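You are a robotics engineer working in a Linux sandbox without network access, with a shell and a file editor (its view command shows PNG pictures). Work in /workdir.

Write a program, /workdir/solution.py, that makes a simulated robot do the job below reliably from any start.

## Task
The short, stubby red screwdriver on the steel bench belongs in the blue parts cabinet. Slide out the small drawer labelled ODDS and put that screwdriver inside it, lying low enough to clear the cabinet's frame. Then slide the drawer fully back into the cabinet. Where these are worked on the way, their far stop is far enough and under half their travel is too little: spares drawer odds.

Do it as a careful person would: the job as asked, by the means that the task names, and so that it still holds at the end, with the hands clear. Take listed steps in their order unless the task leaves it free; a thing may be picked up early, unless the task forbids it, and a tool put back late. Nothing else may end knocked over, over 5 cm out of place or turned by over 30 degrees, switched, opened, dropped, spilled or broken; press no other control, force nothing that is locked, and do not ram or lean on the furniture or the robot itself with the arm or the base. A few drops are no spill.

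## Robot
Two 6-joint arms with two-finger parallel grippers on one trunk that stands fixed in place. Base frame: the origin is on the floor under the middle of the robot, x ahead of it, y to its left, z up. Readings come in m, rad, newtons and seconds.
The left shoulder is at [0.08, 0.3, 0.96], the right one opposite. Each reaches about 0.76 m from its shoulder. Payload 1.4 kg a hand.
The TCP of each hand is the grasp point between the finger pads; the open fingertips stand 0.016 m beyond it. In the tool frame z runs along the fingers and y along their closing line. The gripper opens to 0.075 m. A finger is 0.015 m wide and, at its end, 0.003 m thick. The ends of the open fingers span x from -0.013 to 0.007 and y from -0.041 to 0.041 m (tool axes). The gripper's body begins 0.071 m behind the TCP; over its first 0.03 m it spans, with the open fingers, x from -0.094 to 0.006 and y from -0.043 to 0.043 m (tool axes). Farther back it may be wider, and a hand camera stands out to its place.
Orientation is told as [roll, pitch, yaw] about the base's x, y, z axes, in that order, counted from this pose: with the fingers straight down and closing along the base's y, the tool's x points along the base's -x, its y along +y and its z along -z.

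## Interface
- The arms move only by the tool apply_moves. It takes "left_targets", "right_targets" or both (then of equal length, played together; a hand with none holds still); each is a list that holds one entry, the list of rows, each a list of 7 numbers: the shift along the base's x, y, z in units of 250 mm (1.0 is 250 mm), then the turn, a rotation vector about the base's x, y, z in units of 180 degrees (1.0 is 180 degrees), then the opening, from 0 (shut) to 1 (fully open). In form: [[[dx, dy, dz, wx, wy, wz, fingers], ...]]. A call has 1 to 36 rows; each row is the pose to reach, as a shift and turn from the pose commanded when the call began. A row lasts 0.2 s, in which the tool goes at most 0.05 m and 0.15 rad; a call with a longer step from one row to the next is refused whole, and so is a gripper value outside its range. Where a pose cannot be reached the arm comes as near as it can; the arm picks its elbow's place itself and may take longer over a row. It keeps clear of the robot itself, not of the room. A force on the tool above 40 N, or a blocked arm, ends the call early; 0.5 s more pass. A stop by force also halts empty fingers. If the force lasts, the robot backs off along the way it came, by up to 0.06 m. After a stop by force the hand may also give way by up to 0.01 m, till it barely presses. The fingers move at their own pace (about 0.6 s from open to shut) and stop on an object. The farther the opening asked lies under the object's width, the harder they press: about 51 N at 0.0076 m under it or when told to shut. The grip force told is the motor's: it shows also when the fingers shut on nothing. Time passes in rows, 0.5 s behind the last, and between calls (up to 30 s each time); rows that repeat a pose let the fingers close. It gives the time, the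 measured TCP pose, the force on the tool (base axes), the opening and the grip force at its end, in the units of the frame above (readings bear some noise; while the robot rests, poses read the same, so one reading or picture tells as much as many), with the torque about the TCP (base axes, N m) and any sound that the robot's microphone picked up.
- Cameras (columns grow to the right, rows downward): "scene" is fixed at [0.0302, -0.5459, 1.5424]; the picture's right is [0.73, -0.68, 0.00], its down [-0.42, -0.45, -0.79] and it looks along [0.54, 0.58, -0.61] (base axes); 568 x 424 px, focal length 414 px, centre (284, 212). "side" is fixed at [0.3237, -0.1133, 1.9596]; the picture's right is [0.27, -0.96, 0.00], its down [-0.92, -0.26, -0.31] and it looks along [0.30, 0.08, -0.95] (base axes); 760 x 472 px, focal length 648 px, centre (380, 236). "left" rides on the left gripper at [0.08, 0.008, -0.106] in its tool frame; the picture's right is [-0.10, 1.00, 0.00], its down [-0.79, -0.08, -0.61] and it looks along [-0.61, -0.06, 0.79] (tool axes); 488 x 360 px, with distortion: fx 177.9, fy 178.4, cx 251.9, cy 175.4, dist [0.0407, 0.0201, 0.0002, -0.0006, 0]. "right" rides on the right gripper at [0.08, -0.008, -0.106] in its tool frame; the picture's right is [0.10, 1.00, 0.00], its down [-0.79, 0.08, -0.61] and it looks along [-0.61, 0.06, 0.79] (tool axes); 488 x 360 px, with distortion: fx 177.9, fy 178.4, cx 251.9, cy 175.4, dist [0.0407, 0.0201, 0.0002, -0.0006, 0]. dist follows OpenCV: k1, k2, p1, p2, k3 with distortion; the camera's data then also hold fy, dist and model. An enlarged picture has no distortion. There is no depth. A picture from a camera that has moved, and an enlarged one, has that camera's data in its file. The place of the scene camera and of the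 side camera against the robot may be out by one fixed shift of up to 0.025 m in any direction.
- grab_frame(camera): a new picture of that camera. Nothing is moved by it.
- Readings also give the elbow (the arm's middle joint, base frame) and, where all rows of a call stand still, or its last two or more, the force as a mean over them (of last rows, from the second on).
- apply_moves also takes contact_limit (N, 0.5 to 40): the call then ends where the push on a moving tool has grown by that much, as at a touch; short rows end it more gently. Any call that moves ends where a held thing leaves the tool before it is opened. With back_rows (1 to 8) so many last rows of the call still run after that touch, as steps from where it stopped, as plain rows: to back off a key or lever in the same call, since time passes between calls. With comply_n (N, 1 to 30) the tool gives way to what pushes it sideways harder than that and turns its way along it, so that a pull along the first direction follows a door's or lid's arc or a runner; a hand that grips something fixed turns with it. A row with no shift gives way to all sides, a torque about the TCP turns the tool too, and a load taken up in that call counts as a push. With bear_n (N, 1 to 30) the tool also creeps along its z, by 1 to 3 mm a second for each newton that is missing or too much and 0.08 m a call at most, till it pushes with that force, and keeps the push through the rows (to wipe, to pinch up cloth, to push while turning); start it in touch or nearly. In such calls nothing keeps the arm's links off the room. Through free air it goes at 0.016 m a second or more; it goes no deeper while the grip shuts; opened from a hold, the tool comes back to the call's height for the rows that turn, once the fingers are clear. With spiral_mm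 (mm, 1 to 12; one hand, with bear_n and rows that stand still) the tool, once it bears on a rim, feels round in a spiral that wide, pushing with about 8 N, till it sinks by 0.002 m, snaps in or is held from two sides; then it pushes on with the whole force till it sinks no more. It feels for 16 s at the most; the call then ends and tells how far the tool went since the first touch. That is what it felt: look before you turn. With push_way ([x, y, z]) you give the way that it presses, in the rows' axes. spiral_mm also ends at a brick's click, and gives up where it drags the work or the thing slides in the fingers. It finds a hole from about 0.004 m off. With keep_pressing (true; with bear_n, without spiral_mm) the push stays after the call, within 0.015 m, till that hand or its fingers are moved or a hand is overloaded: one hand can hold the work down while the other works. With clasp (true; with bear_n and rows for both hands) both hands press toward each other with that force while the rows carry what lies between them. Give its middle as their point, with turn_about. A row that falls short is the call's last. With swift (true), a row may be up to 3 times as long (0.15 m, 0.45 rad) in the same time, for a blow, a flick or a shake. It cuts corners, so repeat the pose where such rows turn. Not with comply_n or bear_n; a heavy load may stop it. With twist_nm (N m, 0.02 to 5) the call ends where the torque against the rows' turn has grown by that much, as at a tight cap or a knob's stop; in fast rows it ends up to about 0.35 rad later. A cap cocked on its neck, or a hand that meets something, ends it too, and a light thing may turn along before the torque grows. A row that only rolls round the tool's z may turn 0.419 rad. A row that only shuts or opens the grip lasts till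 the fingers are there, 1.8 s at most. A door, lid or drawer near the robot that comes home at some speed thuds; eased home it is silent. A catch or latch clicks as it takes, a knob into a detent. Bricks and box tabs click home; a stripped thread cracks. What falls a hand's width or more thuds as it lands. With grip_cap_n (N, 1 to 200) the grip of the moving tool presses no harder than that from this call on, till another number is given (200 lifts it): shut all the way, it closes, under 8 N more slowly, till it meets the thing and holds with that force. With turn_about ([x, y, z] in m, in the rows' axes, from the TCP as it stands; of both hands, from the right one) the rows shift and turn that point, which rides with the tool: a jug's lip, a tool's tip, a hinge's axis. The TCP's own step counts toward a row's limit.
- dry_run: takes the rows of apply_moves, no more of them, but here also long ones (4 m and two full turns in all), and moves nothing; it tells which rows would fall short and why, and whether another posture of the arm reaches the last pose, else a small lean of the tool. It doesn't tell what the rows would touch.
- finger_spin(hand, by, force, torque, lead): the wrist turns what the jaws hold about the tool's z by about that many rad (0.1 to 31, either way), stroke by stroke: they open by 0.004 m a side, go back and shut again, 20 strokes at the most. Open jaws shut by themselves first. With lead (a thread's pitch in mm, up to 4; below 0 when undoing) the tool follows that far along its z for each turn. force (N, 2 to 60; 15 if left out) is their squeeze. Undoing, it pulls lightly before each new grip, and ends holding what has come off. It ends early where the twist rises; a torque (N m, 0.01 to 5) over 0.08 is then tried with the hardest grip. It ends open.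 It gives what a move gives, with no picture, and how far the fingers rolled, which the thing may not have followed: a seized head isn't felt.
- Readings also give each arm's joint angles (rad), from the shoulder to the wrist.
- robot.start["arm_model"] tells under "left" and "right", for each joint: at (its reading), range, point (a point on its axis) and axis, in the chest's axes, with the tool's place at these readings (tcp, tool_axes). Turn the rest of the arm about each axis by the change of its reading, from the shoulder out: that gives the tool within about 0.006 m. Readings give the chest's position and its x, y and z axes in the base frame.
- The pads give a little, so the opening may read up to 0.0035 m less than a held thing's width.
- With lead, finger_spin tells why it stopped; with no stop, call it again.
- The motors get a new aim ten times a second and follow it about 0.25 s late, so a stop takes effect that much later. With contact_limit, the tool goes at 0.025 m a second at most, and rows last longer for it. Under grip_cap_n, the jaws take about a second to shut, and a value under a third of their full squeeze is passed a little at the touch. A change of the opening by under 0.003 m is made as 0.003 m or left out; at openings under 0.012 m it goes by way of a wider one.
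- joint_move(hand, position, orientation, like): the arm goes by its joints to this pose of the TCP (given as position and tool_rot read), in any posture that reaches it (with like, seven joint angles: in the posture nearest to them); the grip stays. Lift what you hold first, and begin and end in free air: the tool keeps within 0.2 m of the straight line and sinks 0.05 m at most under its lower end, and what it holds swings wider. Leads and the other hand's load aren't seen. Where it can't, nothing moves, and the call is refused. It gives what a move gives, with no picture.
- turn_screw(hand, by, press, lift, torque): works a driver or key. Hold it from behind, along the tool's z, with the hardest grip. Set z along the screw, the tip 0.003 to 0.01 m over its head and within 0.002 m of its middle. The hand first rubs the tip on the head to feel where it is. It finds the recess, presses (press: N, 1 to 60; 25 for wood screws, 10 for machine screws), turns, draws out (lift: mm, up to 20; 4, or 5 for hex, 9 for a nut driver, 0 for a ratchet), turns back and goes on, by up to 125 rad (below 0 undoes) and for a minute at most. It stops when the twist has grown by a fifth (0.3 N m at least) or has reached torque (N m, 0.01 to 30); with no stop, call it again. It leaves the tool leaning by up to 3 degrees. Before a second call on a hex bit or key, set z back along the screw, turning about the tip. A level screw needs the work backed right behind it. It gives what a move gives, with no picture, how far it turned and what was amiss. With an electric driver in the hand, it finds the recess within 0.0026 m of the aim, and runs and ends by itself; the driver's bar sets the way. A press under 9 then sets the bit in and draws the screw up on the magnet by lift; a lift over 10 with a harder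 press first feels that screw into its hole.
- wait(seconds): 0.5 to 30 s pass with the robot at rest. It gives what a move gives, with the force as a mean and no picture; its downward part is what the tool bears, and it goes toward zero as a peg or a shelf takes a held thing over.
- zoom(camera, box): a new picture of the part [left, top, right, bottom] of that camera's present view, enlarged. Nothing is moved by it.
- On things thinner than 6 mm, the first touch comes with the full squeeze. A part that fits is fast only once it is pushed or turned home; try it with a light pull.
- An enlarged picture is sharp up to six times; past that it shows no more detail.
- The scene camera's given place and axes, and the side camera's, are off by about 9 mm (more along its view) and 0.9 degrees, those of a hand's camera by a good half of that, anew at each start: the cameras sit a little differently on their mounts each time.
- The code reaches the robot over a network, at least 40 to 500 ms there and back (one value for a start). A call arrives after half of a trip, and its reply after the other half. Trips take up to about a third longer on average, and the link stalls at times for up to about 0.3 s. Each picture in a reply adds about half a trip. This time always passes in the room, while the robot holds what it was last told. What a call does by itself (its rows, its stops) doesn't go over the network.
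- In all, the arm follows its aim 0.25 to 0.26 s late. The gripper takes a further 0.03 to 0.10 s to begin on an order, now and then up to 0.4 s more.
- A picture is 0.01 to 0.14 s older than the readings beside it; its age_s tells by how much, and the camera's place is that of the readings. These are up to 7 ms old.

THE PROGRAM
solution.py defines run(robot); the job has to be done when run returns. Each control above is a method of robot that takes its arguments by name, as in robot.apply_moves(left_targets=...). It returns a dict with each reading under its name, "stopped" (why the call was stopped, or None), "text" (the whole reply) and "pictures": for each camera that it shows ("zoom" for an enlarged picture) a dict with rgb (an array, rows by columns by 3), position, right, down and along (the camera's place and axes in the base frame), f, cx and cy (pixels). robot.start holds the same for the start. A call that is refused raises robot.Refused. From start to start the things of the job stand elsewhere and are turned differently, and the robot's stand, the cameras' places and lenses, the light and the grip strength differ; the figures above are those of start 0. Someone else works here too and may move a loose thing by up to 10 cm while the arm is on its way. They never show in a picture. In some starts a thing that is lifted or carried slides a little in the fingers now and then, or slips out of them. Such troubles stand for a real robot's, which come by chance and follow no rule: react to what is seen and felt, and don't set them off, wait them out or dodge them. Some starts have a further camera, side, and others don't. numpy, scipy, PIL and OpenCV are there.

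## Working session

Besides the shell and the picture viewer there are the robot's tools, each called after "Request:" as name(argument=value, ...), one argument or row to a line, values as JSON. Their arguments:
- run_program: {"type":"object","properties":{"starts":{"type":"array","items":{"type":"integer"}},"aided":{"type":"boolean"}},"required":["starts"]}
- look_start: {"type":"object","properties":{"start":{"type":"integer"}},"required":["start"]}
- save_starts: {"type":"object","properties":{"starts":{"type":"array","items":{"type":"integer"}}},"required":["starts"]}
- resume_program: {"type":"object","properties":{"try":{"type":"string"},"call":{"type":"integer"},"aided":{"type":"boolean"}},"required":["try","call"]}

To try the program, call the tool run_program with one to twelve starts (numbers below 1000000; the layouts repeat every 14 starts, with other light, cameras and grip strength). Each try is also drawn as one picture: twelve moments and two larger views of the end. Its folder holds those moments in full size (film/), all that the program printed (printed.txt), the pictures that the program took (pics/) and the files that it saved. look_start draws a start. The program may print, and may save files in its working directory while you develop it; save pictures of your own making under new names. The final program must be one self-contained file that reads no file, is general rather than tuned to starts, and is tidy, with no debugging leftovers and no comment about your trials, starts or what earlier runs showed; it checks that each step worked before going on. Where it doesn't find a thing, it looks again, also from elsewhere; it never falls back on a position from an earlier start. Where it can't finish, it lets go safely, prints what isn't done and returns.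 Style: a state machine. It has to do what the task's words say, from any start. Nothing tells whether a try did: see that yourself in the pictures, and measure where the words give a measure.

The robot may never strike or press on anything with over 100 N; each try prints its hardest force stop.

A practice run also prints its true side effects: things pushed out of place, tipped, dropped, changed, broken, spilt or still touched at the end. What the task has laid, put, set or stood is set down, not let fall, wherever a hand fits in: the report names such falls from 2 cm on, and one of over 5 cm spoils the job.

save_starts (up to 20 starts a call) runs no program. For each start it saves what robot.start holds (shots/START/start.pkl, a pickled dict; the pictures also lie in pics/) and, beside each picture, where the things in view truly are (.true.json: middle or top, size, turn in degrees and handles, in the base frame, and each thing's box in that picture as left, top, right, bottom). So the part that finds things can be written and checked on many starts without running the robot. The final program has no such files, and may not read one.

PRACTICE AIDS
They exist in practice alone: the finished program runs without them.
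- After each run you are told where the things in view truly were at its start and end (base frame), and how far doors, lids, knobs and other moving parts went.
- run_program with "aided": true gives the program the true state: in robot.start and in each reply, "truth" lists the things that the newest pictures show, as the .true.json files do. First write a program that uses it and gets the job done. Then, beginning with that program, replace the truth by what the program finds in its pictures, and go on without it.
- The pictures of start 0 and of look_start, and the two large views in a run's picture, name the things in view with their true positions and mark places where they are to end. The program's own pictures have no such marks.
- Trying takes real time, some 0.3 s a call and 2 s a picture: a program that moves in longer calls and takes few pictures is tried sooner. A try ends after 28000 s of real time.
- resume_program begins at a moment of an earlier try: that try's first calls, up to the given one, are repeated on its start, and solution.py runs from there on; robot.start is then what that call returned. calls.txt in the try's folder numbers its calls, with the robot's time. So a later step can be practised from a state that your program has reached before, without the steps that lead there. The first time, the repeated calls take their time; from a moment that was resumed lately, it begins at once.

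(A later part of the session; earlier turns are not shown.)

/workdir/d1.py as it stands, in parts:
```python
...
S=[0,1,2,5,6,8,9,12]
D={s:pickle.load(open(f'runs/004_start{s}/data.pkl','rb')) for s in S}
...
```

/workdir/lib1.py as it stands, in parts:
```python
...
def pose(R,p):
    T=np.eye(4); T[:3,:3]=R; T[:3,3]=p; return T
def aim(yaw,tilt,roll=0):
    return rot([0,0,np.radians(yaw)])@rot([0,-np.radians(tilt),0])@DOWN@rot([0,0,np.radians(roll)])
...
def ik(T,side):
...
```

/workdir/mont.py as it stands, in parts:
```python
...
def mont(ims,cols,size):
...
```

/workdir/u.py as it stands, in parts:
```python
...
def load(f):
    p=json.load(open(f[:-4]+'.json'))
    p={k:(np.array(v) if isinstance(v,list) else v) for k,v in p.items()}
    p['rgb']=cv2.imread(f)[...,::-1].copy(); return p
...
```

```bash
cd /workdir && cat vis1.py && cat t5.py && cat ex2.py && cat d1.py && cat u.py m.py
```

```text
from lib1 import *
from scipy import ndimage
from scipy.optimize import least_squares
PITCH=np.array([0.1055,0.075])
LABEL=np.array([0.0704,0.020])
def move(T,X): return np.asarray(X)@T[:3,:3].T+T[:3,3]
inv=np.linalg.inv
class View:
    def __init__(s,pic):
        s.rgb=pic['rgb'].astype(np.float32); s.grey=cv2.cvtColor(s.rgb,cv2.COLOR_RGB2GRAY)
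        s.pose=pose(Rotation.from_matrix(np.column_stack([pic['right'],pic['down'],pic['along']])).as_matrix(),pic['position'])
        s.f=np.array([pic['f'],pic.get('fy',pic['f'])]); s.c=np.array([pic['cx'],pic['cy']])-0.5
        s.dist=np.array(pic.get('dist',np.zeros(5)),float)
    def pixels(s,X,cam):
        P=(np.asarray(X)-cam[:3,3])@cam[:3,:3]; z=P[...,2:]
        n=np.where(z>1e-3,P[...,:2]/np.maximum(z,1e-3),9.).clip(-9,9); x,y=n[...,0],n[...,1]; r=x*x+y*y; k1,k2,p1,p2,k3=s.dist
        g=1+r*(k1+r*(k2+r*k3))
        return np.stack([x*g+2*p1*x*y+p2*(r+2*x*x),y*g+p1*(r+2*y*y)+2*p2*x*y],-1)*s.f+s.c
    def sample(s,im,X,cam,fill=0):
        uv=s.pixels(X,cam).clip(-1e4,1e4).astype(np.float32); sh=uv.shape[:-1]; uv=uv.reshape(sh[0],-1,2)
        return cv2.remap(im,uv,None,cv2.INTER_LINEAR,borderMode=cv2.BORDER_CONSTANT,borderValue=(fill,)*3).reshape(sh+im.shape[2:])
def finger(w,side):
    z=np.array([0.016,-0.005,-0.02,-0.035,-0.043,-0.053,-0.071]); t=np.array([.003,.007,.011,.0165,.0195,.023,.023]); xb=np.array([-.007,-.025,-.040,-.065,-.094,-.094,-.094])
    return np.array([[np.c_[x+0*z,side*(w/2+y),z] for x in(0.006,xb)] for y in(0*t,t)]).reshape(4,-1,3)
BODY=np.array([[x,y,z] for x in(0.008,-0.094) for y in(-0.052,0.052) for z in(-0.058,-0.1)])
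def hand_mask(view,cam_in_tool,w):
    m=np.zeros(view.grey.shape,np.uint8)
    parts=[BODY]+[finger(w,s)[:,i:i+2].reshape(-1,3) for s in(1,-1) for i in range(6)]
    for P in parts: cv2.fillConvexPoly(m,cv2.convexHull(view.pixels(P,cam_in_tool).clip(-3000,3000).astype(np.int32)),1)
    k=int(view.f[0]*0.045)*2+1
    return cv2.dilate(m,np.ones((k,k),np.uint8))>0
def face_grid(half,step,centre=(0,0,0)):
    ny,nz=np.round(np.array(half)/step).astype(int)
    y,z=np.meshgrid(np.arange(ny,-ny-1,-1)*step,np.arange(nz,-nz-1,-1)*step)
    return np.stack([0*y,y,z],-1)+centre
def front_template(step):
    g=face_grid((0.056,0.046),step); y,z=abs(g[...,1]),g[...,2]
    t=np.where((y<0.049)&(z<0.020)&(z>-0.040),0.85,0.15); t[(y<0.035)&(abs(z)<0.010)]=1; t[(y<0.026)&(abs(z)<0.006)]=0.68
    keep=z[:,0]<0.031
    return cv2.GaussianBlur(t.astype(np.float32),(0,0),0.8)[keep],np.array([(t.shape[1]-1)/2,(t.shape[0]-1)/2-(~keep).sum()])
def find_fronts(view,cam,step=0.002):
    g=face_grid((0.7,0.4),step); im=view.sample(view.grey,g,cam,np.nan); bad=np.isnan(im); im=cv2.GaussianBlur(np.nan_to_num(im),(0,0),0.8)
    t,c=front_template(step); sc=cv2.matchTemplate(im,t,cv2.TM_CCOEFF_NORMED)
    sc[cv2.matchTemplate(bad.astype('f4'),np.ones_like(t),cv2.TM_CCORR)>0.03*t.size]=0
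    r,k=np.nonzero((sc==ndimage.maximum_filter(sc,(51,75)))&(sc>0.72))
    return g[r+int(c[1]),k+int(c[0])],sc[r,k]
def nudge(cam,d): return pose(rot(d[:3])@cam[:3,:3],cam[:3,3]+d[3:6])
def on_face(P,cam,new):
    "points P of the face as seen from cam -> where the same rays hit from new"
    d=(P-cam[:3,3])@cam[:3,:3]@new[:3,:3].T
    return new[:3,3]-d*(new[0,3]/d[:,:1])
def lattice(view,cam):
    P,sc=find_fronts(view,cam)
    if len(P)<2: return None
    a=np.radians(np.arange(-8,8.1,1)); W=np.stack(np.meshgrid(a,a,a),-1).reshape(-1,3)
    rays=np.einsum('hij,nj->hni',rot(W),P-cam[:3,3]); Q=(cam[:3,3]-rays*cam[0,3]/rays[...,:1])[...,1:]
    N=np.clip(np.round(Q/PITCH),[0,-1],[5,3]); e=np.linalg.norm(Q-N*PITCH,axis=2)
    d=np.r_[W[np.argmax(np.exp(-(e/0.015)**2).sum(1)-(W**2).sum(1)/0.1**2)],0,0,0]
    for rad in (0.02,0.01):
        Q=on_face(P,cam,nudge(cam,d)); N=np.round(Q[:,1:]/PITCH); use=np.linalg.norm(Q[:,1:]-N*PITCH,axis=1)<rad
        f=lambda d:np.r_[((on_face(P,cam,nudge(cam,d))[:,1:]-N*PITCH)[use]*sc[use,None]).ravel()/0.002,d[:3]/0.08,d[3:]/0.01]
        d=least_squares(f,d,loss='soft_l1').x
    new=nudge(cam,d); Q=on_face(P,cam,new)[:,1:]; N=np.round(Q/PITCH); good=np.abs(Q-N*PITCH).max(1)<0.006
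    return new,N[good].astype(int),sc[good],sc[~good]

# border samples: y, z, outward y, outward z
FRONT_RIM=np.array([(y,z,0,np.sign(z)) for z in(0.020,-0.040) for y in(-.04,-.028,.028,.04)]+[(s*.049,z,s,0) for s in(1,-1) for z in(.012,-.018,-.03)])
LABEL_RIM=np.array([(y,s*0.010,0,s) for s in(1,-1) for y in(-.029,-.015,0,.015,.029)]+[(s*.0352,z,s,0) for s in(1,-1) for z in(-.004,0,.004)])
def border_points(view,cam,centres,rim,span,drops):
    P=(centres[:,None]+np.pad(rim[:,:2],((0,0),(1,0)))).reshape(-1,3)
    n=np.tile(np.pad(rim[:,2:],((0,0),(1,0))),(len(centres),1)); t=np.cross([1,0,0],n)
    step=max(0.00025,span/25); off=np.arange(-12,13+2*round(span/step))*step-round(span/step)*step
    X=P[:,None,None]+n[:,None,None]*off[:,None,None]+t[:,None,None]*np.linspace(-.0055,.0055,9)[:,None]
    pr=view.sample(view.grey,X,cam,np.nan); pr=np.log(np.sort(pr,2)[...,5:].mean(2)+5)
    gr=-ndimage.gaussian_filter1d(pr,2.5,axis=1,order=1)[:,12:-12]
    drop=pr[:,5:-19]-pr[:,19:-5]
    peak=(gr>np.roll(gr,1,1))&(gr>=np.roll(gr,-1,1))&(drop>drops[0])&(drop<drops[1]); peak[:,[0,-1]]=False
    k=np.where(peak,gr,0).argmax(1); ok=peak.any(1)
    return P[ok],n[ok],(P+n*off[12:-12][k][:,None])[ok]
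def track(views,cam,cells,prior=(0.03,0.008)):
    C=np.c_[np.zeros(len(cells)),np.array(cells)*PITCH]; d=np.zeros(6); new=cam
    for rim,span,drops,noise in ((FRONT_RIM,.022,(.35,9),.004),(FRONT_RIM,.012,(.35,9),.003),(LABEL_RIM,.006,(.05,.5),.0012),(LABEL_RIM,.003,(.05,.5),.0006),(LABEL_RIM,.002,(.05,.5),.0004)):
        P,n,Q=[np.concatenate(x) for x in zip(*[border_points(v,new,C,rim,span,drops) for v in views])]
        if len(P)<12: return None
        hor=np.abs(n[:,1]); old=new
        f=lambda d:np.r_[(((on_face(Q,old,nudge(cam,d))-P)*n).sum(1)-d[6]*hor-d[7]*(1-hor))/noise,np.repeat(np.r_[d[:3]/prior[0],d[3:6]/prior[1],d[6:]/noise]/3,9)]
        r=least_squares(f,np.r_[d[:6],0,0],loss='cauchy',x_scale=0.001); d=r.x; new=nudge(cam,d)
    res=r.fun[:len(P)]; cov=inv(r.jac.T@r.jac)
    return new,len(P),(abs(res)<2).mean(),np.median(abs(res))*0.4,r.x[6:]*1000,np.sqrt(np.diag(cov))[:6]
from vis1 import *
from d1 import D
from mont import mont
OZ=np.array([0.014,0.010,0.005,0,-0.005,-0.010,-0.015,-0.02,-0.025,-0.03]); 
IZ=np.array([0.016,0.012,0.008,0.004,0,-0.005,-0.010,-0.015,-0.02])
sh0=np.r_[np.interp(OZ,[-.053,-.02,-.005,.016],[.023,.011,.007,.003]),np.interp(IZ,[-.025,.016],[-.045,-.007]),0.0]
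def curves(sh,w):
    out=[]
    for s in(1,-1):
        out.append((np.c_[0*OZ+.006,s*(w/2+sh[:10]),OZ],s))
        out.append((np.c_[sh[10:19],0*IZ+s*(w/2),IZ],-s))
        out.append((np.array([[.006,s*(w/2+.0015-.001*s),.016+sh[19]],[.006,s*(w/2+.0015+.001*s),.016+sh[19]]]),0))
    return out
def samples(v,cam,sh,w):
    U=[];N=[]
    for P,s in curves(sh,w):
        u=v.pixels(P,cam); t=np.gradient(u,axis=0); n=unit(t[:,::-1]*[1,-1])
        n=n*np.sign(n[:,:1])*s if s else -n*np.sign(n[:,1:])
        U.append(u);N.append(n)
    return np.vstack(U),np.vstack(N)
def at(im,u): return ndimage.map_coordinates(im,[u[...,1],u[...,0]],order=1,cval=np.nan)
data=[];ims=[]
for s,d in D.items():
  for h in('left','right'):
    L=[x for x in d['shots'] if x['hand']==h and x['tag'] in('tips','cabz','tabz')]
    x=[x for x in L if x['tag']=='tips'][0]; v=View(x['pic']); ct=inv(x['T'])@v.pose; lg=np.log(cv2.GaussianBlur(v.grey,(0,0),1.5)+8)
    U,N=samples(v,ct,sh0,x['w']); P=np.vstack([c[0] for c in curves(sh0,x['w'])])
    a=np.arange(-15,15.1,1)/1000; G=np.stack(np.meshgrid(a,a,a),-1).reshape(-1,3)
    u=v.pixels(P[None]-G[:,None],ct); sc=np.nan_to_num(np.clip(at(lg,u+4*N)-at(lg,u-4*N),-.5,.7)).mean(1)
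    g=G[sc.argmax()]; data.append(dict(L=L,g=np.r_[0,0,0,g],n=f'{s}{h[0]}',sc=sc.max()))
sh=sh0.copy()
for it,span in enumerate((8,6,4,3)):
    M=[]
    for k,d in enumerate(data):
        for x in d['L']:
            v=View(x['pic']); ct=inv(x['T'])@v.pose; U,N=samples(v,nudge(ct,d['g']),sh,x['w'])
            off=np.arange(-span-3,span+3.01,.25); pr=at(v.grey,U[:,None]+N[:,None]*off[:,None]); gr=ndimage.gaussian_filter1d(pr,3,axis=1,order=1)[:,12:-12]
            ok=np.isfinite(pr).all(1); gr[~ok]=0; j=gr.argmax(1); ok&=(gr.max(1)>1.5)&(j>0)&(j<gr.shape[1]-1)
            M.append((k,v,ct,x['w'],U+N*off[12:-12][j][:,None],N,ok))
    def f(x):
        sh=x[:20]; g=x[20:].reshape(-1,6); r=[]
        for k,v,ct,w,Q,N,ok in M:
            P=np.vstack([c[0] for c in curves(sh,w)]); r.append(((v.pixels(P,nudge(ct,g[k]))-Q)*N).sum(1)[ok]/0.4)
        return np.r_[np.concatenate(r),np.repeat((g[:,:3]/0.005).ravel()/2,4),(g[:,3:]/0.02).ravel(),(sh-sh0)/0.005,sh[19]/0.0003]
    r=least_squares(f,np.r_[sh,np.concatenate([d['g'] for d in data])],loss='soft_l1',x_scale=0.001,max_nfev=8); sh=r.x[:20]
    for k,d in enumerate(data): d['g']=r.x[20+6*k:26+6*k]
    print(it,np.median(abs(r.fun))*0.4,(sh*1000).round(1))
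for d in data:
    print(d['n'],round(d['sc'],2),np.degrees(d['g'][:3]).round(1),(d['g'][3:]*1000).round(1))
    x=[x for x in d['L'] if x['tag']=='tips'][0]; v=View(x['pic']); ct=inv(x['T'])@v.pose; U,N=samples(v,nudge(ct,d['g']),sh,x['w']); im=x['pic']['rgb'][...,::-1].copy()
    for u in U: cv2.circle(im,tuple(np.int32(u.round())),1,(0,255,0),-1)
    ims.append((d['n'],im[40:300]))
print(np.mean([d['g'] for d in data],0),np.std([d['g'] for d in data],0))
cv2.imwrite('v/a.png',mont(ims[:8],4,(488,260)))
pickle.dump({d['n']:d['g'] for d in data},open('he.pkl','wb'))
def run(robot):
    th={t['name']:t for t in robot.start['truth']}
    d=th['spares drawer odds']; H=np.array(d['handles'][0]) if 'handles' in d else np.array([0.783,-0.133,0.978])
    sd=th['stubby screwdriver']; shots=[]
    def snap(a,tag,box=None):
        r=robot.zoom(camera=a.name,box=box) if box else robot.grab_frame(camera=a.name)
        p=r['pictures']['zoom' if box else a.name]; shots.append(dict(tag=tag,hand=a.name,pic=p,T=a.T,q=a.last[a.name+'_joint angles'],w=a.width,truth=r.get('truth')))
    arms={n:Arm(robot,n) for n in('left','right')}
    for a in arms.values():
        a.shift([0,0,0.13])
        a.swing(pose(aim(0,25),[0.38,0.17*a.side,1.10])); snap(a,'bench')
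        a.swing(pose(aim(0,50),[0.45,0.15*a.side,1.11])); snap(a,'cab'); snap(a,'cabz',[122,40,366,220]); snap(a,'tips',[171,120,333,240])
        a.swing(pose(aim(0,20),[0.33,0.35*a.side,1.08]))
    c=np.array(sd['centre']); a=arms['left' if c[1]>0 else 'right']
    az=np.degrees(np.arctan2(c[1]-0.3*a.side,c[0]-0.06))
    R=aim(az,40)
    for back in (0.14,0.06):
        a.swing(pose(R,c-R[:,2]*back)); snap(a,'sd'); snap(a,'sdz',[152,40,352,188])
    a.shift([-0.05,0,0.1]); a.swing(pose(aim(0,20),[0.33,0.35*a.side,1.08]))
    a=arms['left' if H[1]>0 else 'right']
    R=aim(0,90,-90*a.side)
    a.swing(pose(R,H+[-0.15,0,0.08])); a.opening=0.5; a.line(pose(R,H+[-0.15,0,0])); snap(a,'tab'); a.shift([0.1,0,0]); snap(a,'tab'); snap(a,'tabz',[122,0,366,180])
    pickle.dump(dict(shots=shots,H=H,sd=sd,log={n:a.log for n,a in arms.items()}),open('data.pkl','wb'))
from lib1 import *
from mont import mont
S=[0,1,2,5,6,8,9,12]
D={s:pickle.load(open(f'runs/004_start{s}/data.pkl','rb')) for s in S}
if __name__=='__main__':
    ims=[(f"{s} {x['tag']}",x['pic']['rgb'][...,::-1].copy()) for s in (1,) for x in D[s]['shots']]
    ims+=[(f"{s} {x['tag']}",x['pic']['rgb'][...,::-1].copy()) for s in (9,) for x in D[s]['shots'] if x['tag']=='sdz'][1:]
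    cv2.imwrite('v/a.png',mont(ims,4,(488,360)))
    for s in (0,1):
      for n,side in(('right',-1),):
        prev=None
        for l in D[s]['log'][n]:
            qc=ik(l['cmd'],side)[0]; qm=ik(l['T'],side)[0]
            print(s,np.sign(np.round(qc-prev,2)) if prev is not None else '',((qm-qc)*1000).round(),((l['T']-l['cmd'])[:3,3]*1000).round(1),l['F']); prev=qc
import json,cv2,numpy as np
from lib0 import *
def load(f):
    p=json.load(open(f[:-4]+'.json'))
    p={k:(np.array(v) if isinstance(v,list) else v) for k,v in p.items()}
    p['rgb']=cv2.imread(f)[...,::-1].copy(); return p
def rectify(p,o,ex,ey,w,h,s):
    X=np.array([o,o+ex*w,o+ex*w+ey*h,o+ey*h]); uv=proj(p,X).astype('f4')
    Hm=cv2.getPerspectiveTransform(np.float32([[0,0],[w*s,0],[w*s,h*s],[0,h*s]]),uv)
    return cv2.warpPerspective(p['rgb'],Hm,(int(w*s),int(h*s)),flags=cv2.INTER_CUBIC|cv2.WARP_INVERSE_MAP)
def save(n,im): cv2.imwrite('v/'+n+'.png',im[...,::-1] if im.ndim==3 else im)
import cv2,glob,sys
from mont import mont
# usage: m.py dir cols w h [idx...]
d=sys.argv[1]; fs=sorted(glob.glob(d+'/pics/*.png'))
fs=[f for f in fs if not f.split('/')[-1].startswith('000')]
if len(sys.argv)>5: fs=[f for f in fs if int(f.split('/')[-1][:3]) in map(int,sys.argv[5:])]
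cv2.imwrite('v/a.png',mont([(f.split('/')[-1][:-4],cv2.imread(f)) for f in fs],int(sys.argv[2]),(int(sys.argv[3]),int(sys.argv[4]))))
```

```bash
cd /workdir && cat opt1.py && cat t3.py && cat t1.py && cat mont.py && nproc && free -g && ls runs && ls runs/004_start1 && cat shots/1/pics/000_scene.true.json | head -80
```

```text
from lib0 import *
from scipy.optimize import differential_evolution as de
def ikmargin(p,R,side):
    sh=np.array([0.06,0.3*side]); W=p-0.1656*R[:,2]-0.045*R[:,0]
    d=W[:2]-sh; r=np.linalg.norm(d); e=np.r_[d/r,0]; n=np.array([-e[1],e[0],0])
    z=R[:,2]; u=z-n*(z@n); u/=np.linalg.norm(u)
    P=W-0.0743*u; v=np.array([(P[:2]-sh)@e[:2]-0.02,P[2]-0.96])
    x0=np.cross(n,u); roll=np.arctan2(np.cross(x0,R[:,0])@z,x0@R[:,0])
    return 0.5163-np.linalg.norm(v),roll
def hand(w):
    P=[]
    for z in np.arange(0.016,-0.0701,-0.004):
        t=np.interp(z,[-0.053,-0.02,-0.005,0.016],[0.023,0.011,0.007,0.003]); xm=np.interp(z,[-0.043,-0.035,-0.025,0.016],[-0.094,-0.065,-0.045,-0.007])
        for x in np.linspace(xm,0.006,6):
            for s in(1,-1): P+=[[x,s*w/2,z],[x,s*(w/2+t),z]]
    for z in (-0.071,-0.085,-0.1):
        for x in np.linspace(-0.094,0.006,6):
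            for y in np.linspace(-0.043,0.043,9): P.append([x,y,z])
    return np.array(P)
def box(P,lo,hi):
    d=np.maximum(np.array(lo)-P,P-np.array(hi)); return np.linalg.norm(np.maximum(d,0),axis=1)+np.minimum(d.max(1),0)
def clear(P,op=0.125):
    # rel label centre closed
    B=[([-op-.05*0,-.049,-.1],[-op+.003,.049,.02]),([-op,.046,-.1],[.02,.049,.02]),([-op,-.049,-.1],[.02,-.046,.02]),([0,-1,.031],[1,1,1]),([-.025,-.02,.048],[0,.02,.053]),([.139-op,-1,-1],[1,1,1])]
    return np.min([box(P,*b) for b in B],0)
S=np.array([.013,.017,.027,.036,.044,.05,.06,.07,.08,.092]); RAD=np.array([.014,.017,.016,.014,.012,.012,.003,.003,.003,.003])
def ev(x,L,side,s,thp,m=0.005):
    yaw,tilt,roll=x[:3]; R=tiltR(yaw,tilt,roll); c=x[3:6]
    ph=np.radians(90-thp); a=R@[-np.sin(ph),0,np.cos(ph)]
    p=c-R@[-0.001,0,0.006]
    w=2*np.interp(s,S,RAD)+0.012
    H=p+HAND[s]@R.T; C=c+np.outer(S-s,a)
    ch=min(clear(H).min(),H[:,2].min()+0.037); cs=(clear(C)-RAD).min(); gap=(C[:,2]-RAD).min()+0.037
    ins=min((C[:,0]+0.122-RAD).min(),(0.046-abs(C[:,1])-RAD).min())
    mg,ro=ikmargin(p+L,R,side)
    com=(c+a*(0.032-s))[2]+0.0205; mid=(c+a*(0.0475-s))[2]+0.0205
    pen=sum(max(0,v) for v in(m-ch,m-cs,m-ins,-gap,0.008-mg,(abs(ro)-1.95)*.1))
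    return com+20*pen,dict(com=com,mid=mid,gap=gap,pen=pen,inc=np.degrees(np.arcsin(a[2])),mg=mg,roll=np.degrees(ro),ch=ch)
HAND={s:hand(2*np.interp(s,S,RAD)+0.012) for s in(0.02,0.049,0.07,0.082)}
if __name__=='__main__':
  for nm,L,side in(('A',[.751,.018,1.003],1),('B',[.801,-.133,1.003],-1),('C',[.801,-.083,1.003],-1)):
    for s in HAND:
      for thp in(35,47):
        r=de(lambda x:ev(x,np.array(L),side,s,thp)[0],[(-60,60),(20,100),(-120,120),(-.12,0),(-.04,.04),(-.03,.06)],maxiter=80,popsize=12,seed=1,polish=False)
        print(nm,s,thp,r.x[:3].round(),(r.x[3:]*1000).round(),{k:round(float(v),3) for k,v in ev(r.x,np.array(L),side,s,thp)[1].items()},flush=True)
from vis1 import *
obs=pickle.load(open('obs.pkl','rb'))
import itertools
for s in sorted({o[0] for o in obs}):
  for h,side in(('left',1),('right',-1)):
    O=[o for o in obs if o[0]==s and o[1]==h and o[7][0]>50]
    if not any(o[2]=='tab' for o in O): continue
    cal=[o for o in O if o[2] in('cab','cabz')]; te=[o for o in O if o[2] in('tab','bench')]
    def predj(x,o): 
        return fk(ik(o[4],side)[0]+x[:6],side)@inv(o[4])@o[5]@pose(rot(x[6:9]),x[9:12])
    def predw(x,o,piv):
        T=o[4]; W=move(T,piv); return pose(rot(x[:3]),W+x[3:6]-rot(x[:3])@W)@o[5]
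    def e(P,o): return np.r_[rotvec(o[6][:3,:3]@P[:3,:3].T),(o[6]-P)[:3,3]]
    sig=np.r_[[.004]*3,[.002]*3]; pri=np.r_[[.015]*3,[.035]*3,[.006]*3,[.003]*3]
    def fit(L): return least_squares(lambda x:np.r_[np.concatenate([e(predj(x,o),o)/sig for o in L]),x/pri],np.zeros(12)).x
    x=fit(cal); xa=fit(O); print(s,h,'dq',np.degrees(xa[:6]).round(1),'he',np.degrees(xa[6:9]).round(1),(xa[9:]*1000).round(1),'rms',np.abs([e(predj(xa,o),o) for o in O]).mean(0)*np.r_[[57]*3,[1000]*3])
    o=[o for o in O if o[2]=='tab'][0]
    out=[e(predj(x,o),o)]
    for piv in ([-.045,0,-.1656],[-.045,0,-.24]):
        y=least_squares(lambda x:np.concatenate([e(predw(x,o,piv),o)/sig for o in cal]),np.zeros(6)).x; out.append(e(predw(y,o,piv),o))
    print('    ',*[(v*np.r_[[57]*3,[1000]*3]).round(1) for v in out])
from vis1 import *
from d1 import D
cells=[(i,j) for i in range(6) for j in range(-1,4)]
obs=[]
for s,d in D.items():
    cab=pose(np.eye(3),d['H']+[0.018,0,0.025]); err={}
    for x in sorted(d['shots'],key=lambda x:x['tag']!='cab'):
        v=View(x['pic']); cam0=inv(cab)@v.pose; v.grey[hand_mask(v,inv(x['T'])@v.pose,x['w'])]=np.nan
        h=x['hand']
        pr=nudge(cam0,err[h]) if h in err else lattice(v,cam0)[0]
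        q=track([v],pr,cells)
        if q is None: print(s,h,x['tag'],'fail'); continue
        cam=q[0]; obs.append((s,x,cam,q)); e=np.r_[rotvec(cam[:3,:3]@cam0[:3,:3].T),(cam-cam0)[:3,3]]
        if q[1]>40 and q[2]>0.7: err[h]=e
        if s in(0,1,9) or q[2]<0.75: print(s,h[0],x['tag'].ljust(5),'rot',np.degrees(e[:3]).round(1),'pos',(e[3:]*1000).round(1),q[1],round(q[2],2),round(q[3],2),q[4].round(1),'sd',np.degrees(q[5][:3]).max().round(2),(q[5][3:]*1000).max().round(1))
pickle.dump([(s,x['hand'],x['tag'],x['q'],x['T'],View(x['pic']).pose,pose(np.eye(3),D[s]['H']+[0.018,0,0.025])@cam,q[1:]) for s,x,cam,q in obs],open('obs.pkl','wb'))
import pickle,numpy as np,cv2,sys
def mont(ims,cols,size):
    out=[]
    for n,im in ims:
        s=min(size[0]/im.shape[1],size[1]/im.shape[0])
        r=cv2.resize(im,None,fx=s,fy=s,interpolation=cv2.INTER_AREA if s<1 else cv2.INTER_CUBIC)
        c=np.zeros((size[1],size[0],3),np.uint8); c[:r.shape[0],:r.shape[1]]=r[:size[1],:size[0]]
        cv2.putText(c,str(n),(4,18),0,0.6,(0,255,255),2); out.append(c)
    while len(out)%cols: out.append(np.zeros_like(out[0]))
    return np.vstack([np.hstack(out[i:i+cols]) for i in range(0,len(out),cols)])
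if __name__=='__main__':
    for k,rng in enumerate((range(0,9),range(9,18))):
        ims=[(s,pickle.load(open(f'shots/{s}/start.pkl','rb'))['pictures']['scene']['rgb'][...,::-1].copy()) for s in rng]
        cv2.imwrite(f'v/scene{k}.png',mont(ims,3,(600,440)))
2
               total        used        free      shared  buff/cache   available
Mem:               3           0           3           0           0           3
Swap:              0           0           0
002_start0
002_start9
003_start0
004_start0
004_start1
004_start12
004_start2
004_start5
004_start6
004_start8
004_start9
calls.txt
data.pkl
film
film.png
pics
printed.txt
solution.py
{"time_s": 0.0, "things": [{"name": "spares drawer odds", "centre": [0.823, 0.018, 0.984], "handles": [[0.733, 0.018, 0.978]], "moves": "slides", "axis": [-1.0, 0.0, 0.0], "now": 0.0, "shut_open": [0.0, 0.125], "box": [137, 211, 175, 278]}, {"name": "stubby screwdriver", "centre": [0.588, 0.057, 0.896], "size": [0.095, 0.036, 0.033], "yaw": -57.0, "tilt": 0, "foot_top_z": [0.88, 0.913], "handles": [[0.574, 0.079, 0.896]], "box": [237, 290, 263, 337]}, {"name": "cross screwdriver", "centre": [0.45, -0.286, 0.895], "size": [0.204, 0.034, 0.031], "yaw": 20.0, "tilt": 0, "foot_top_z": [0.88, 0.911], "handles": [[0.397, -0.305, 0.895]], "box": [304, 165, 380, 184]}, {"name": "tool drawer", "centre": [0.488, 0.3, 0.758], "handles": [[0.296, 0.3, 0.775]], "moves": "slides", "axis": [-1.0, 0.0, 0.0], "now": 0.0, "shut_open": [0.0, 0.384]}, {"name": "parts drawer", "centre": [0.488, -0.24, 0.758], "handles": [[0.296, -0.24, 0.775]], "moves": "slides", "axis": [-1.0, 0.0, 0.0], "now": 0.0, "shut_open": [0.0, 0.384], "box": [401, 206, 421, 273]}, {"name": "rinse nozzle", "centre": [0.5, -0.02, 0.89], "size": [0.016, 0.018, 0.02], "yaw": 132.0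, "tilt": 0, "foot_top_z": [0.88, 0.9], "box": [299, 278, 308, 290]}, {"name": "squeegee", "centre": [0.71, -0.396, 0.892], "size": [0.25, 0.18, 0.025], "yaw": -70.0, "tilt": 0, "foot_top_z": [0.88, 0.905], "handles": [[0.679, -0.407, 0.892]], "box": [201, 84, 286, 169]}]}
```

View /workdir/start0/pics/000_scene.png

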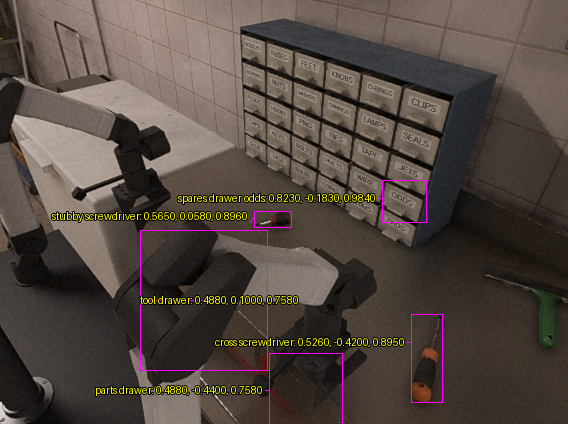

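```bash
cd /workdir && cat > t6.py <<'E'
from d1 import *
ims=[]
for s in S:
    L=[x for x in D[s]['shots'] if x['tag']=='sdz']
    ims.append((f"{s}",L[0]['pic']['rgb'][...,::-1].copy()))
for s in S[:4]:
    L=[x for x in D[s]['shots'] if x['tag']=='bench']
    ims.append((f"{s}",L[0]['pic']['rgb'][...,::-1].copy()))
cv2.imwrite('v/a.png',mont(ims,4,(488,360)))
E
python3 t6.py
```

```text
(no output)
```

View /workdir/v/a.png

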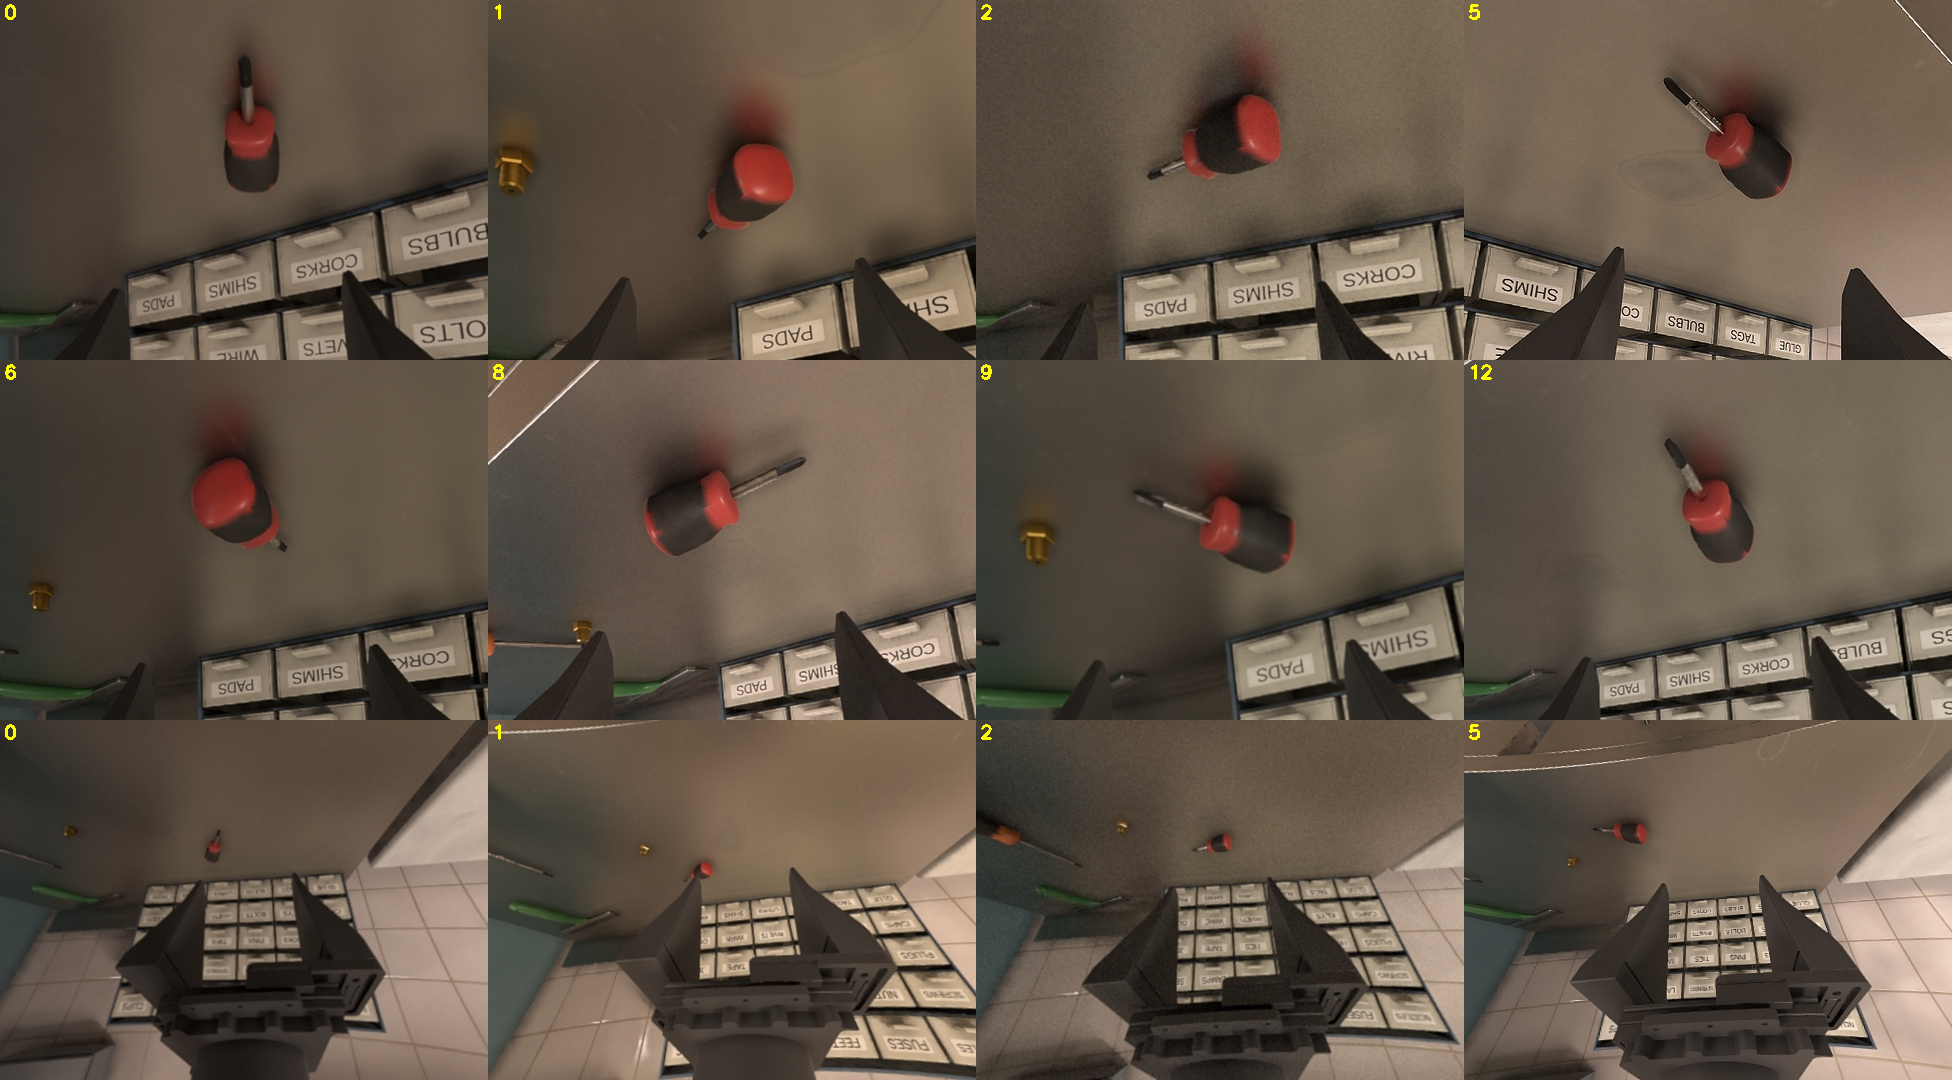

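```bash
cd /workdir && cat > t7.py <<'E'
from d1 import *
for x in D[1]['shots'][:4]+D[1]['shots'][9:10]:
    p=x['pic']; print(x['tag'],x['hand'],{k:(v if k!='rgb' else v.shape) for k,v in p.items() if k not in('position','right','down','along')})
for s in range(0,20,3):
    st=pickle.load(open(f'shots/{s}/start.pkl','rb')); print(s,st['chest position'],st['arm_model']['left'][0] if isinstance(st['arm_model']['left'],list) else list(st['arm_model']['left'].items())[0][1][0],st['pictures']['left']['f'],st['pictures']['left']['cx'],st['pictures']['left']['cy'],st['pictures']['left']['rgb'].shape)
print(st.keys())
for nm,L,side in(('A',[.751,.018,1.003],1),('A',[.751,.018,1.003],-1),('0',[.751,-.183,1.003],-1),('B',[.801,-.133,1.003],-1),('C',[.801,-.083,1.003],-1)):
    for yaw in (0,10):
      for roll in (90,-90):
        q,m=ik(pose(aim(-side*yaw,90,roll),np.array(L)+[-.023,0,-.0245]),side); print(nm,side,yaw,roll,q.round(2),round(m,3))
E
python3 t7.py; python3 -c "
import PIL,cv2,scipy,numpy;print(PIL.__version__,cv2.__version__,scipy.__version__,numpy.__version__)"
```

```text
bench left {'f': 177.9, 'cx': 251.9, 'cy': 175.4, 'fy': 178.4, 'dist': array([ 0.0407,  0.0201,  0.0002, -0.0006,  0.    ]), 'model': 'radial', 'age_s': 0.046, 'rgb': (360, 488, 3)}
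cab left {'f': 177.9, 'cx': 251.9, 'cy': 175.4, 'fy': 178.4, 'dist': array([ 0.0407,  0.0201,  0.0002, -0.0006,  0.    ]), 'model': 'radial', 'age_s': 0.029, 'rgb': (360, 488, 3)}
cabz left {'f': 364.1, 'cx': 258.6, 'cy': 268.6, 'age_s': 0.027, 'rgb': (360, 488, 3)}
tips left {'f': 537.0, 'cx': 243.3, 'cy': 166.0, 'age_s': 0.047, 'rgb': (360, 488, 3)}
sdz left {'f': 440.5, 'cx': 243.5, 'cy': 326.8, 'age_s': 0.034, 'rgb': (360, 488, 3)}
0 [0.0001, -0.0001, 0.9601] 0.00559 177.9 251.9 175.4 (360, 488, 3)
3 [0.0001, -0.0001, 0.9599] -0.00471 177.9 251.9 175.4 (360, 488, 3)
6 [0.0, -0.0001, 0.96] -0.00506 177.9 251.9 175.4 (360, 488, 3)
9 [0.0001, 0.0, 0.9599] 0.00384 177.9 251.9 175.4 (360, 488, 3)
12 [0.0002, -0.0, 0.96] -0.00419 177.9 251.9 175.4 (360, 488, 3)
15 [-0.0001, 0.0, 0.96] 0.00262 177.9 251.9 175.4 (360, 488, 3)
18 [0.0001, -0.0, 0.96] 0.00436 177.9 251.9 175.4 (360, 488, 3)
dict_keys(['stopped', 'text', 't', 'left_position', 'left_tool_rot', 'left_force', 'left_moment', 'left_gripper_width', 'left_gripper_force', 'left_joint angles', 'left_elbow', 'right_position', 'right_tool_rot', 'right_force', 'right_moment', 'right_gripper_width', 'right_gripper_force', 'right_joint angles', 'right_elbow', 'chest position', 'chest axes', 'pictures', 'arm_model'])
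A 1 0 90 [-0.58  1.33  0.65 -0.41  0.58  1.57] 0.011
A 1 0 -90 [-0.44  1.08  1.17 -0.68  0.44 -1.57] 0.055
A 1 10 90 [-0.54  1.19  0.93 -0.56  0.36  1.57] 0.031
A 1 10 -90 [-0.39  1.07  1.18 -0.68  0.21 -1.57] 0.057
A -1 0 90 [ 0.5   1.15  1.02 -0.6  -0.5   1.57] 0.038
A -1 0 -90 [ 0.63  1.54  0.24 -0.2  -0.63 -1.57] -0.01
A -1 10 90 [ 0.45  1.14  1.05 -0.62 -0.27  1.57] 0.042
A -1 10 -90 [ 0.59  1.33  0.66 -0.42 -0.42 -1.57] 0.012
0 -1 0 90 [ 0.14  0.9   1.52 -0.85 -0.14  1.57] 0.103
0 -1 0 -90 [ 0.31  0.97  1.38 -0.78 -0.31 -1.57] 0.082
0 -1 10 90 [ 0.09  0.92  1.48 -0.83  0.09  1.57] 0.096
0 -1 10 -90 [ 0.26  0.92  1.48 -0.83 -0.09 -1.57] 0.096
B -1 0 90 [ 0.22  1.12  1.08 -0.63 -0.22  1.57] 0.045
B -1 0 -90 [ 0.37  1.27  0.78 -0.48 -0.37 -1.57] 0.019
B -1 10 90 [ 0.17  1.15  1.03 -0.6   0.01  1.57] 0.04
B -1 10 -90 [ 0.32  1.18  0.96 -0.57 -0.15 -1.57] 0.033
C -1 0 90 [ 0.3   1.19  0.94 -0.56 -0.3   1.57] 0.032
C -1 0 -90 [ 0.44  1.54  0.24 -0.2  -0.44 -1.57] -0.001
C -1 10 90 [ 0.25  1.2   0.92 -0.55 -0.08  1.57] 0.029
C -1 10 -90 [ 0.4   1.29  0.73 -0.46 -0.23 -1.57] 0.016
12.3.0 4.12.0 1.16.1 2.3.5
```

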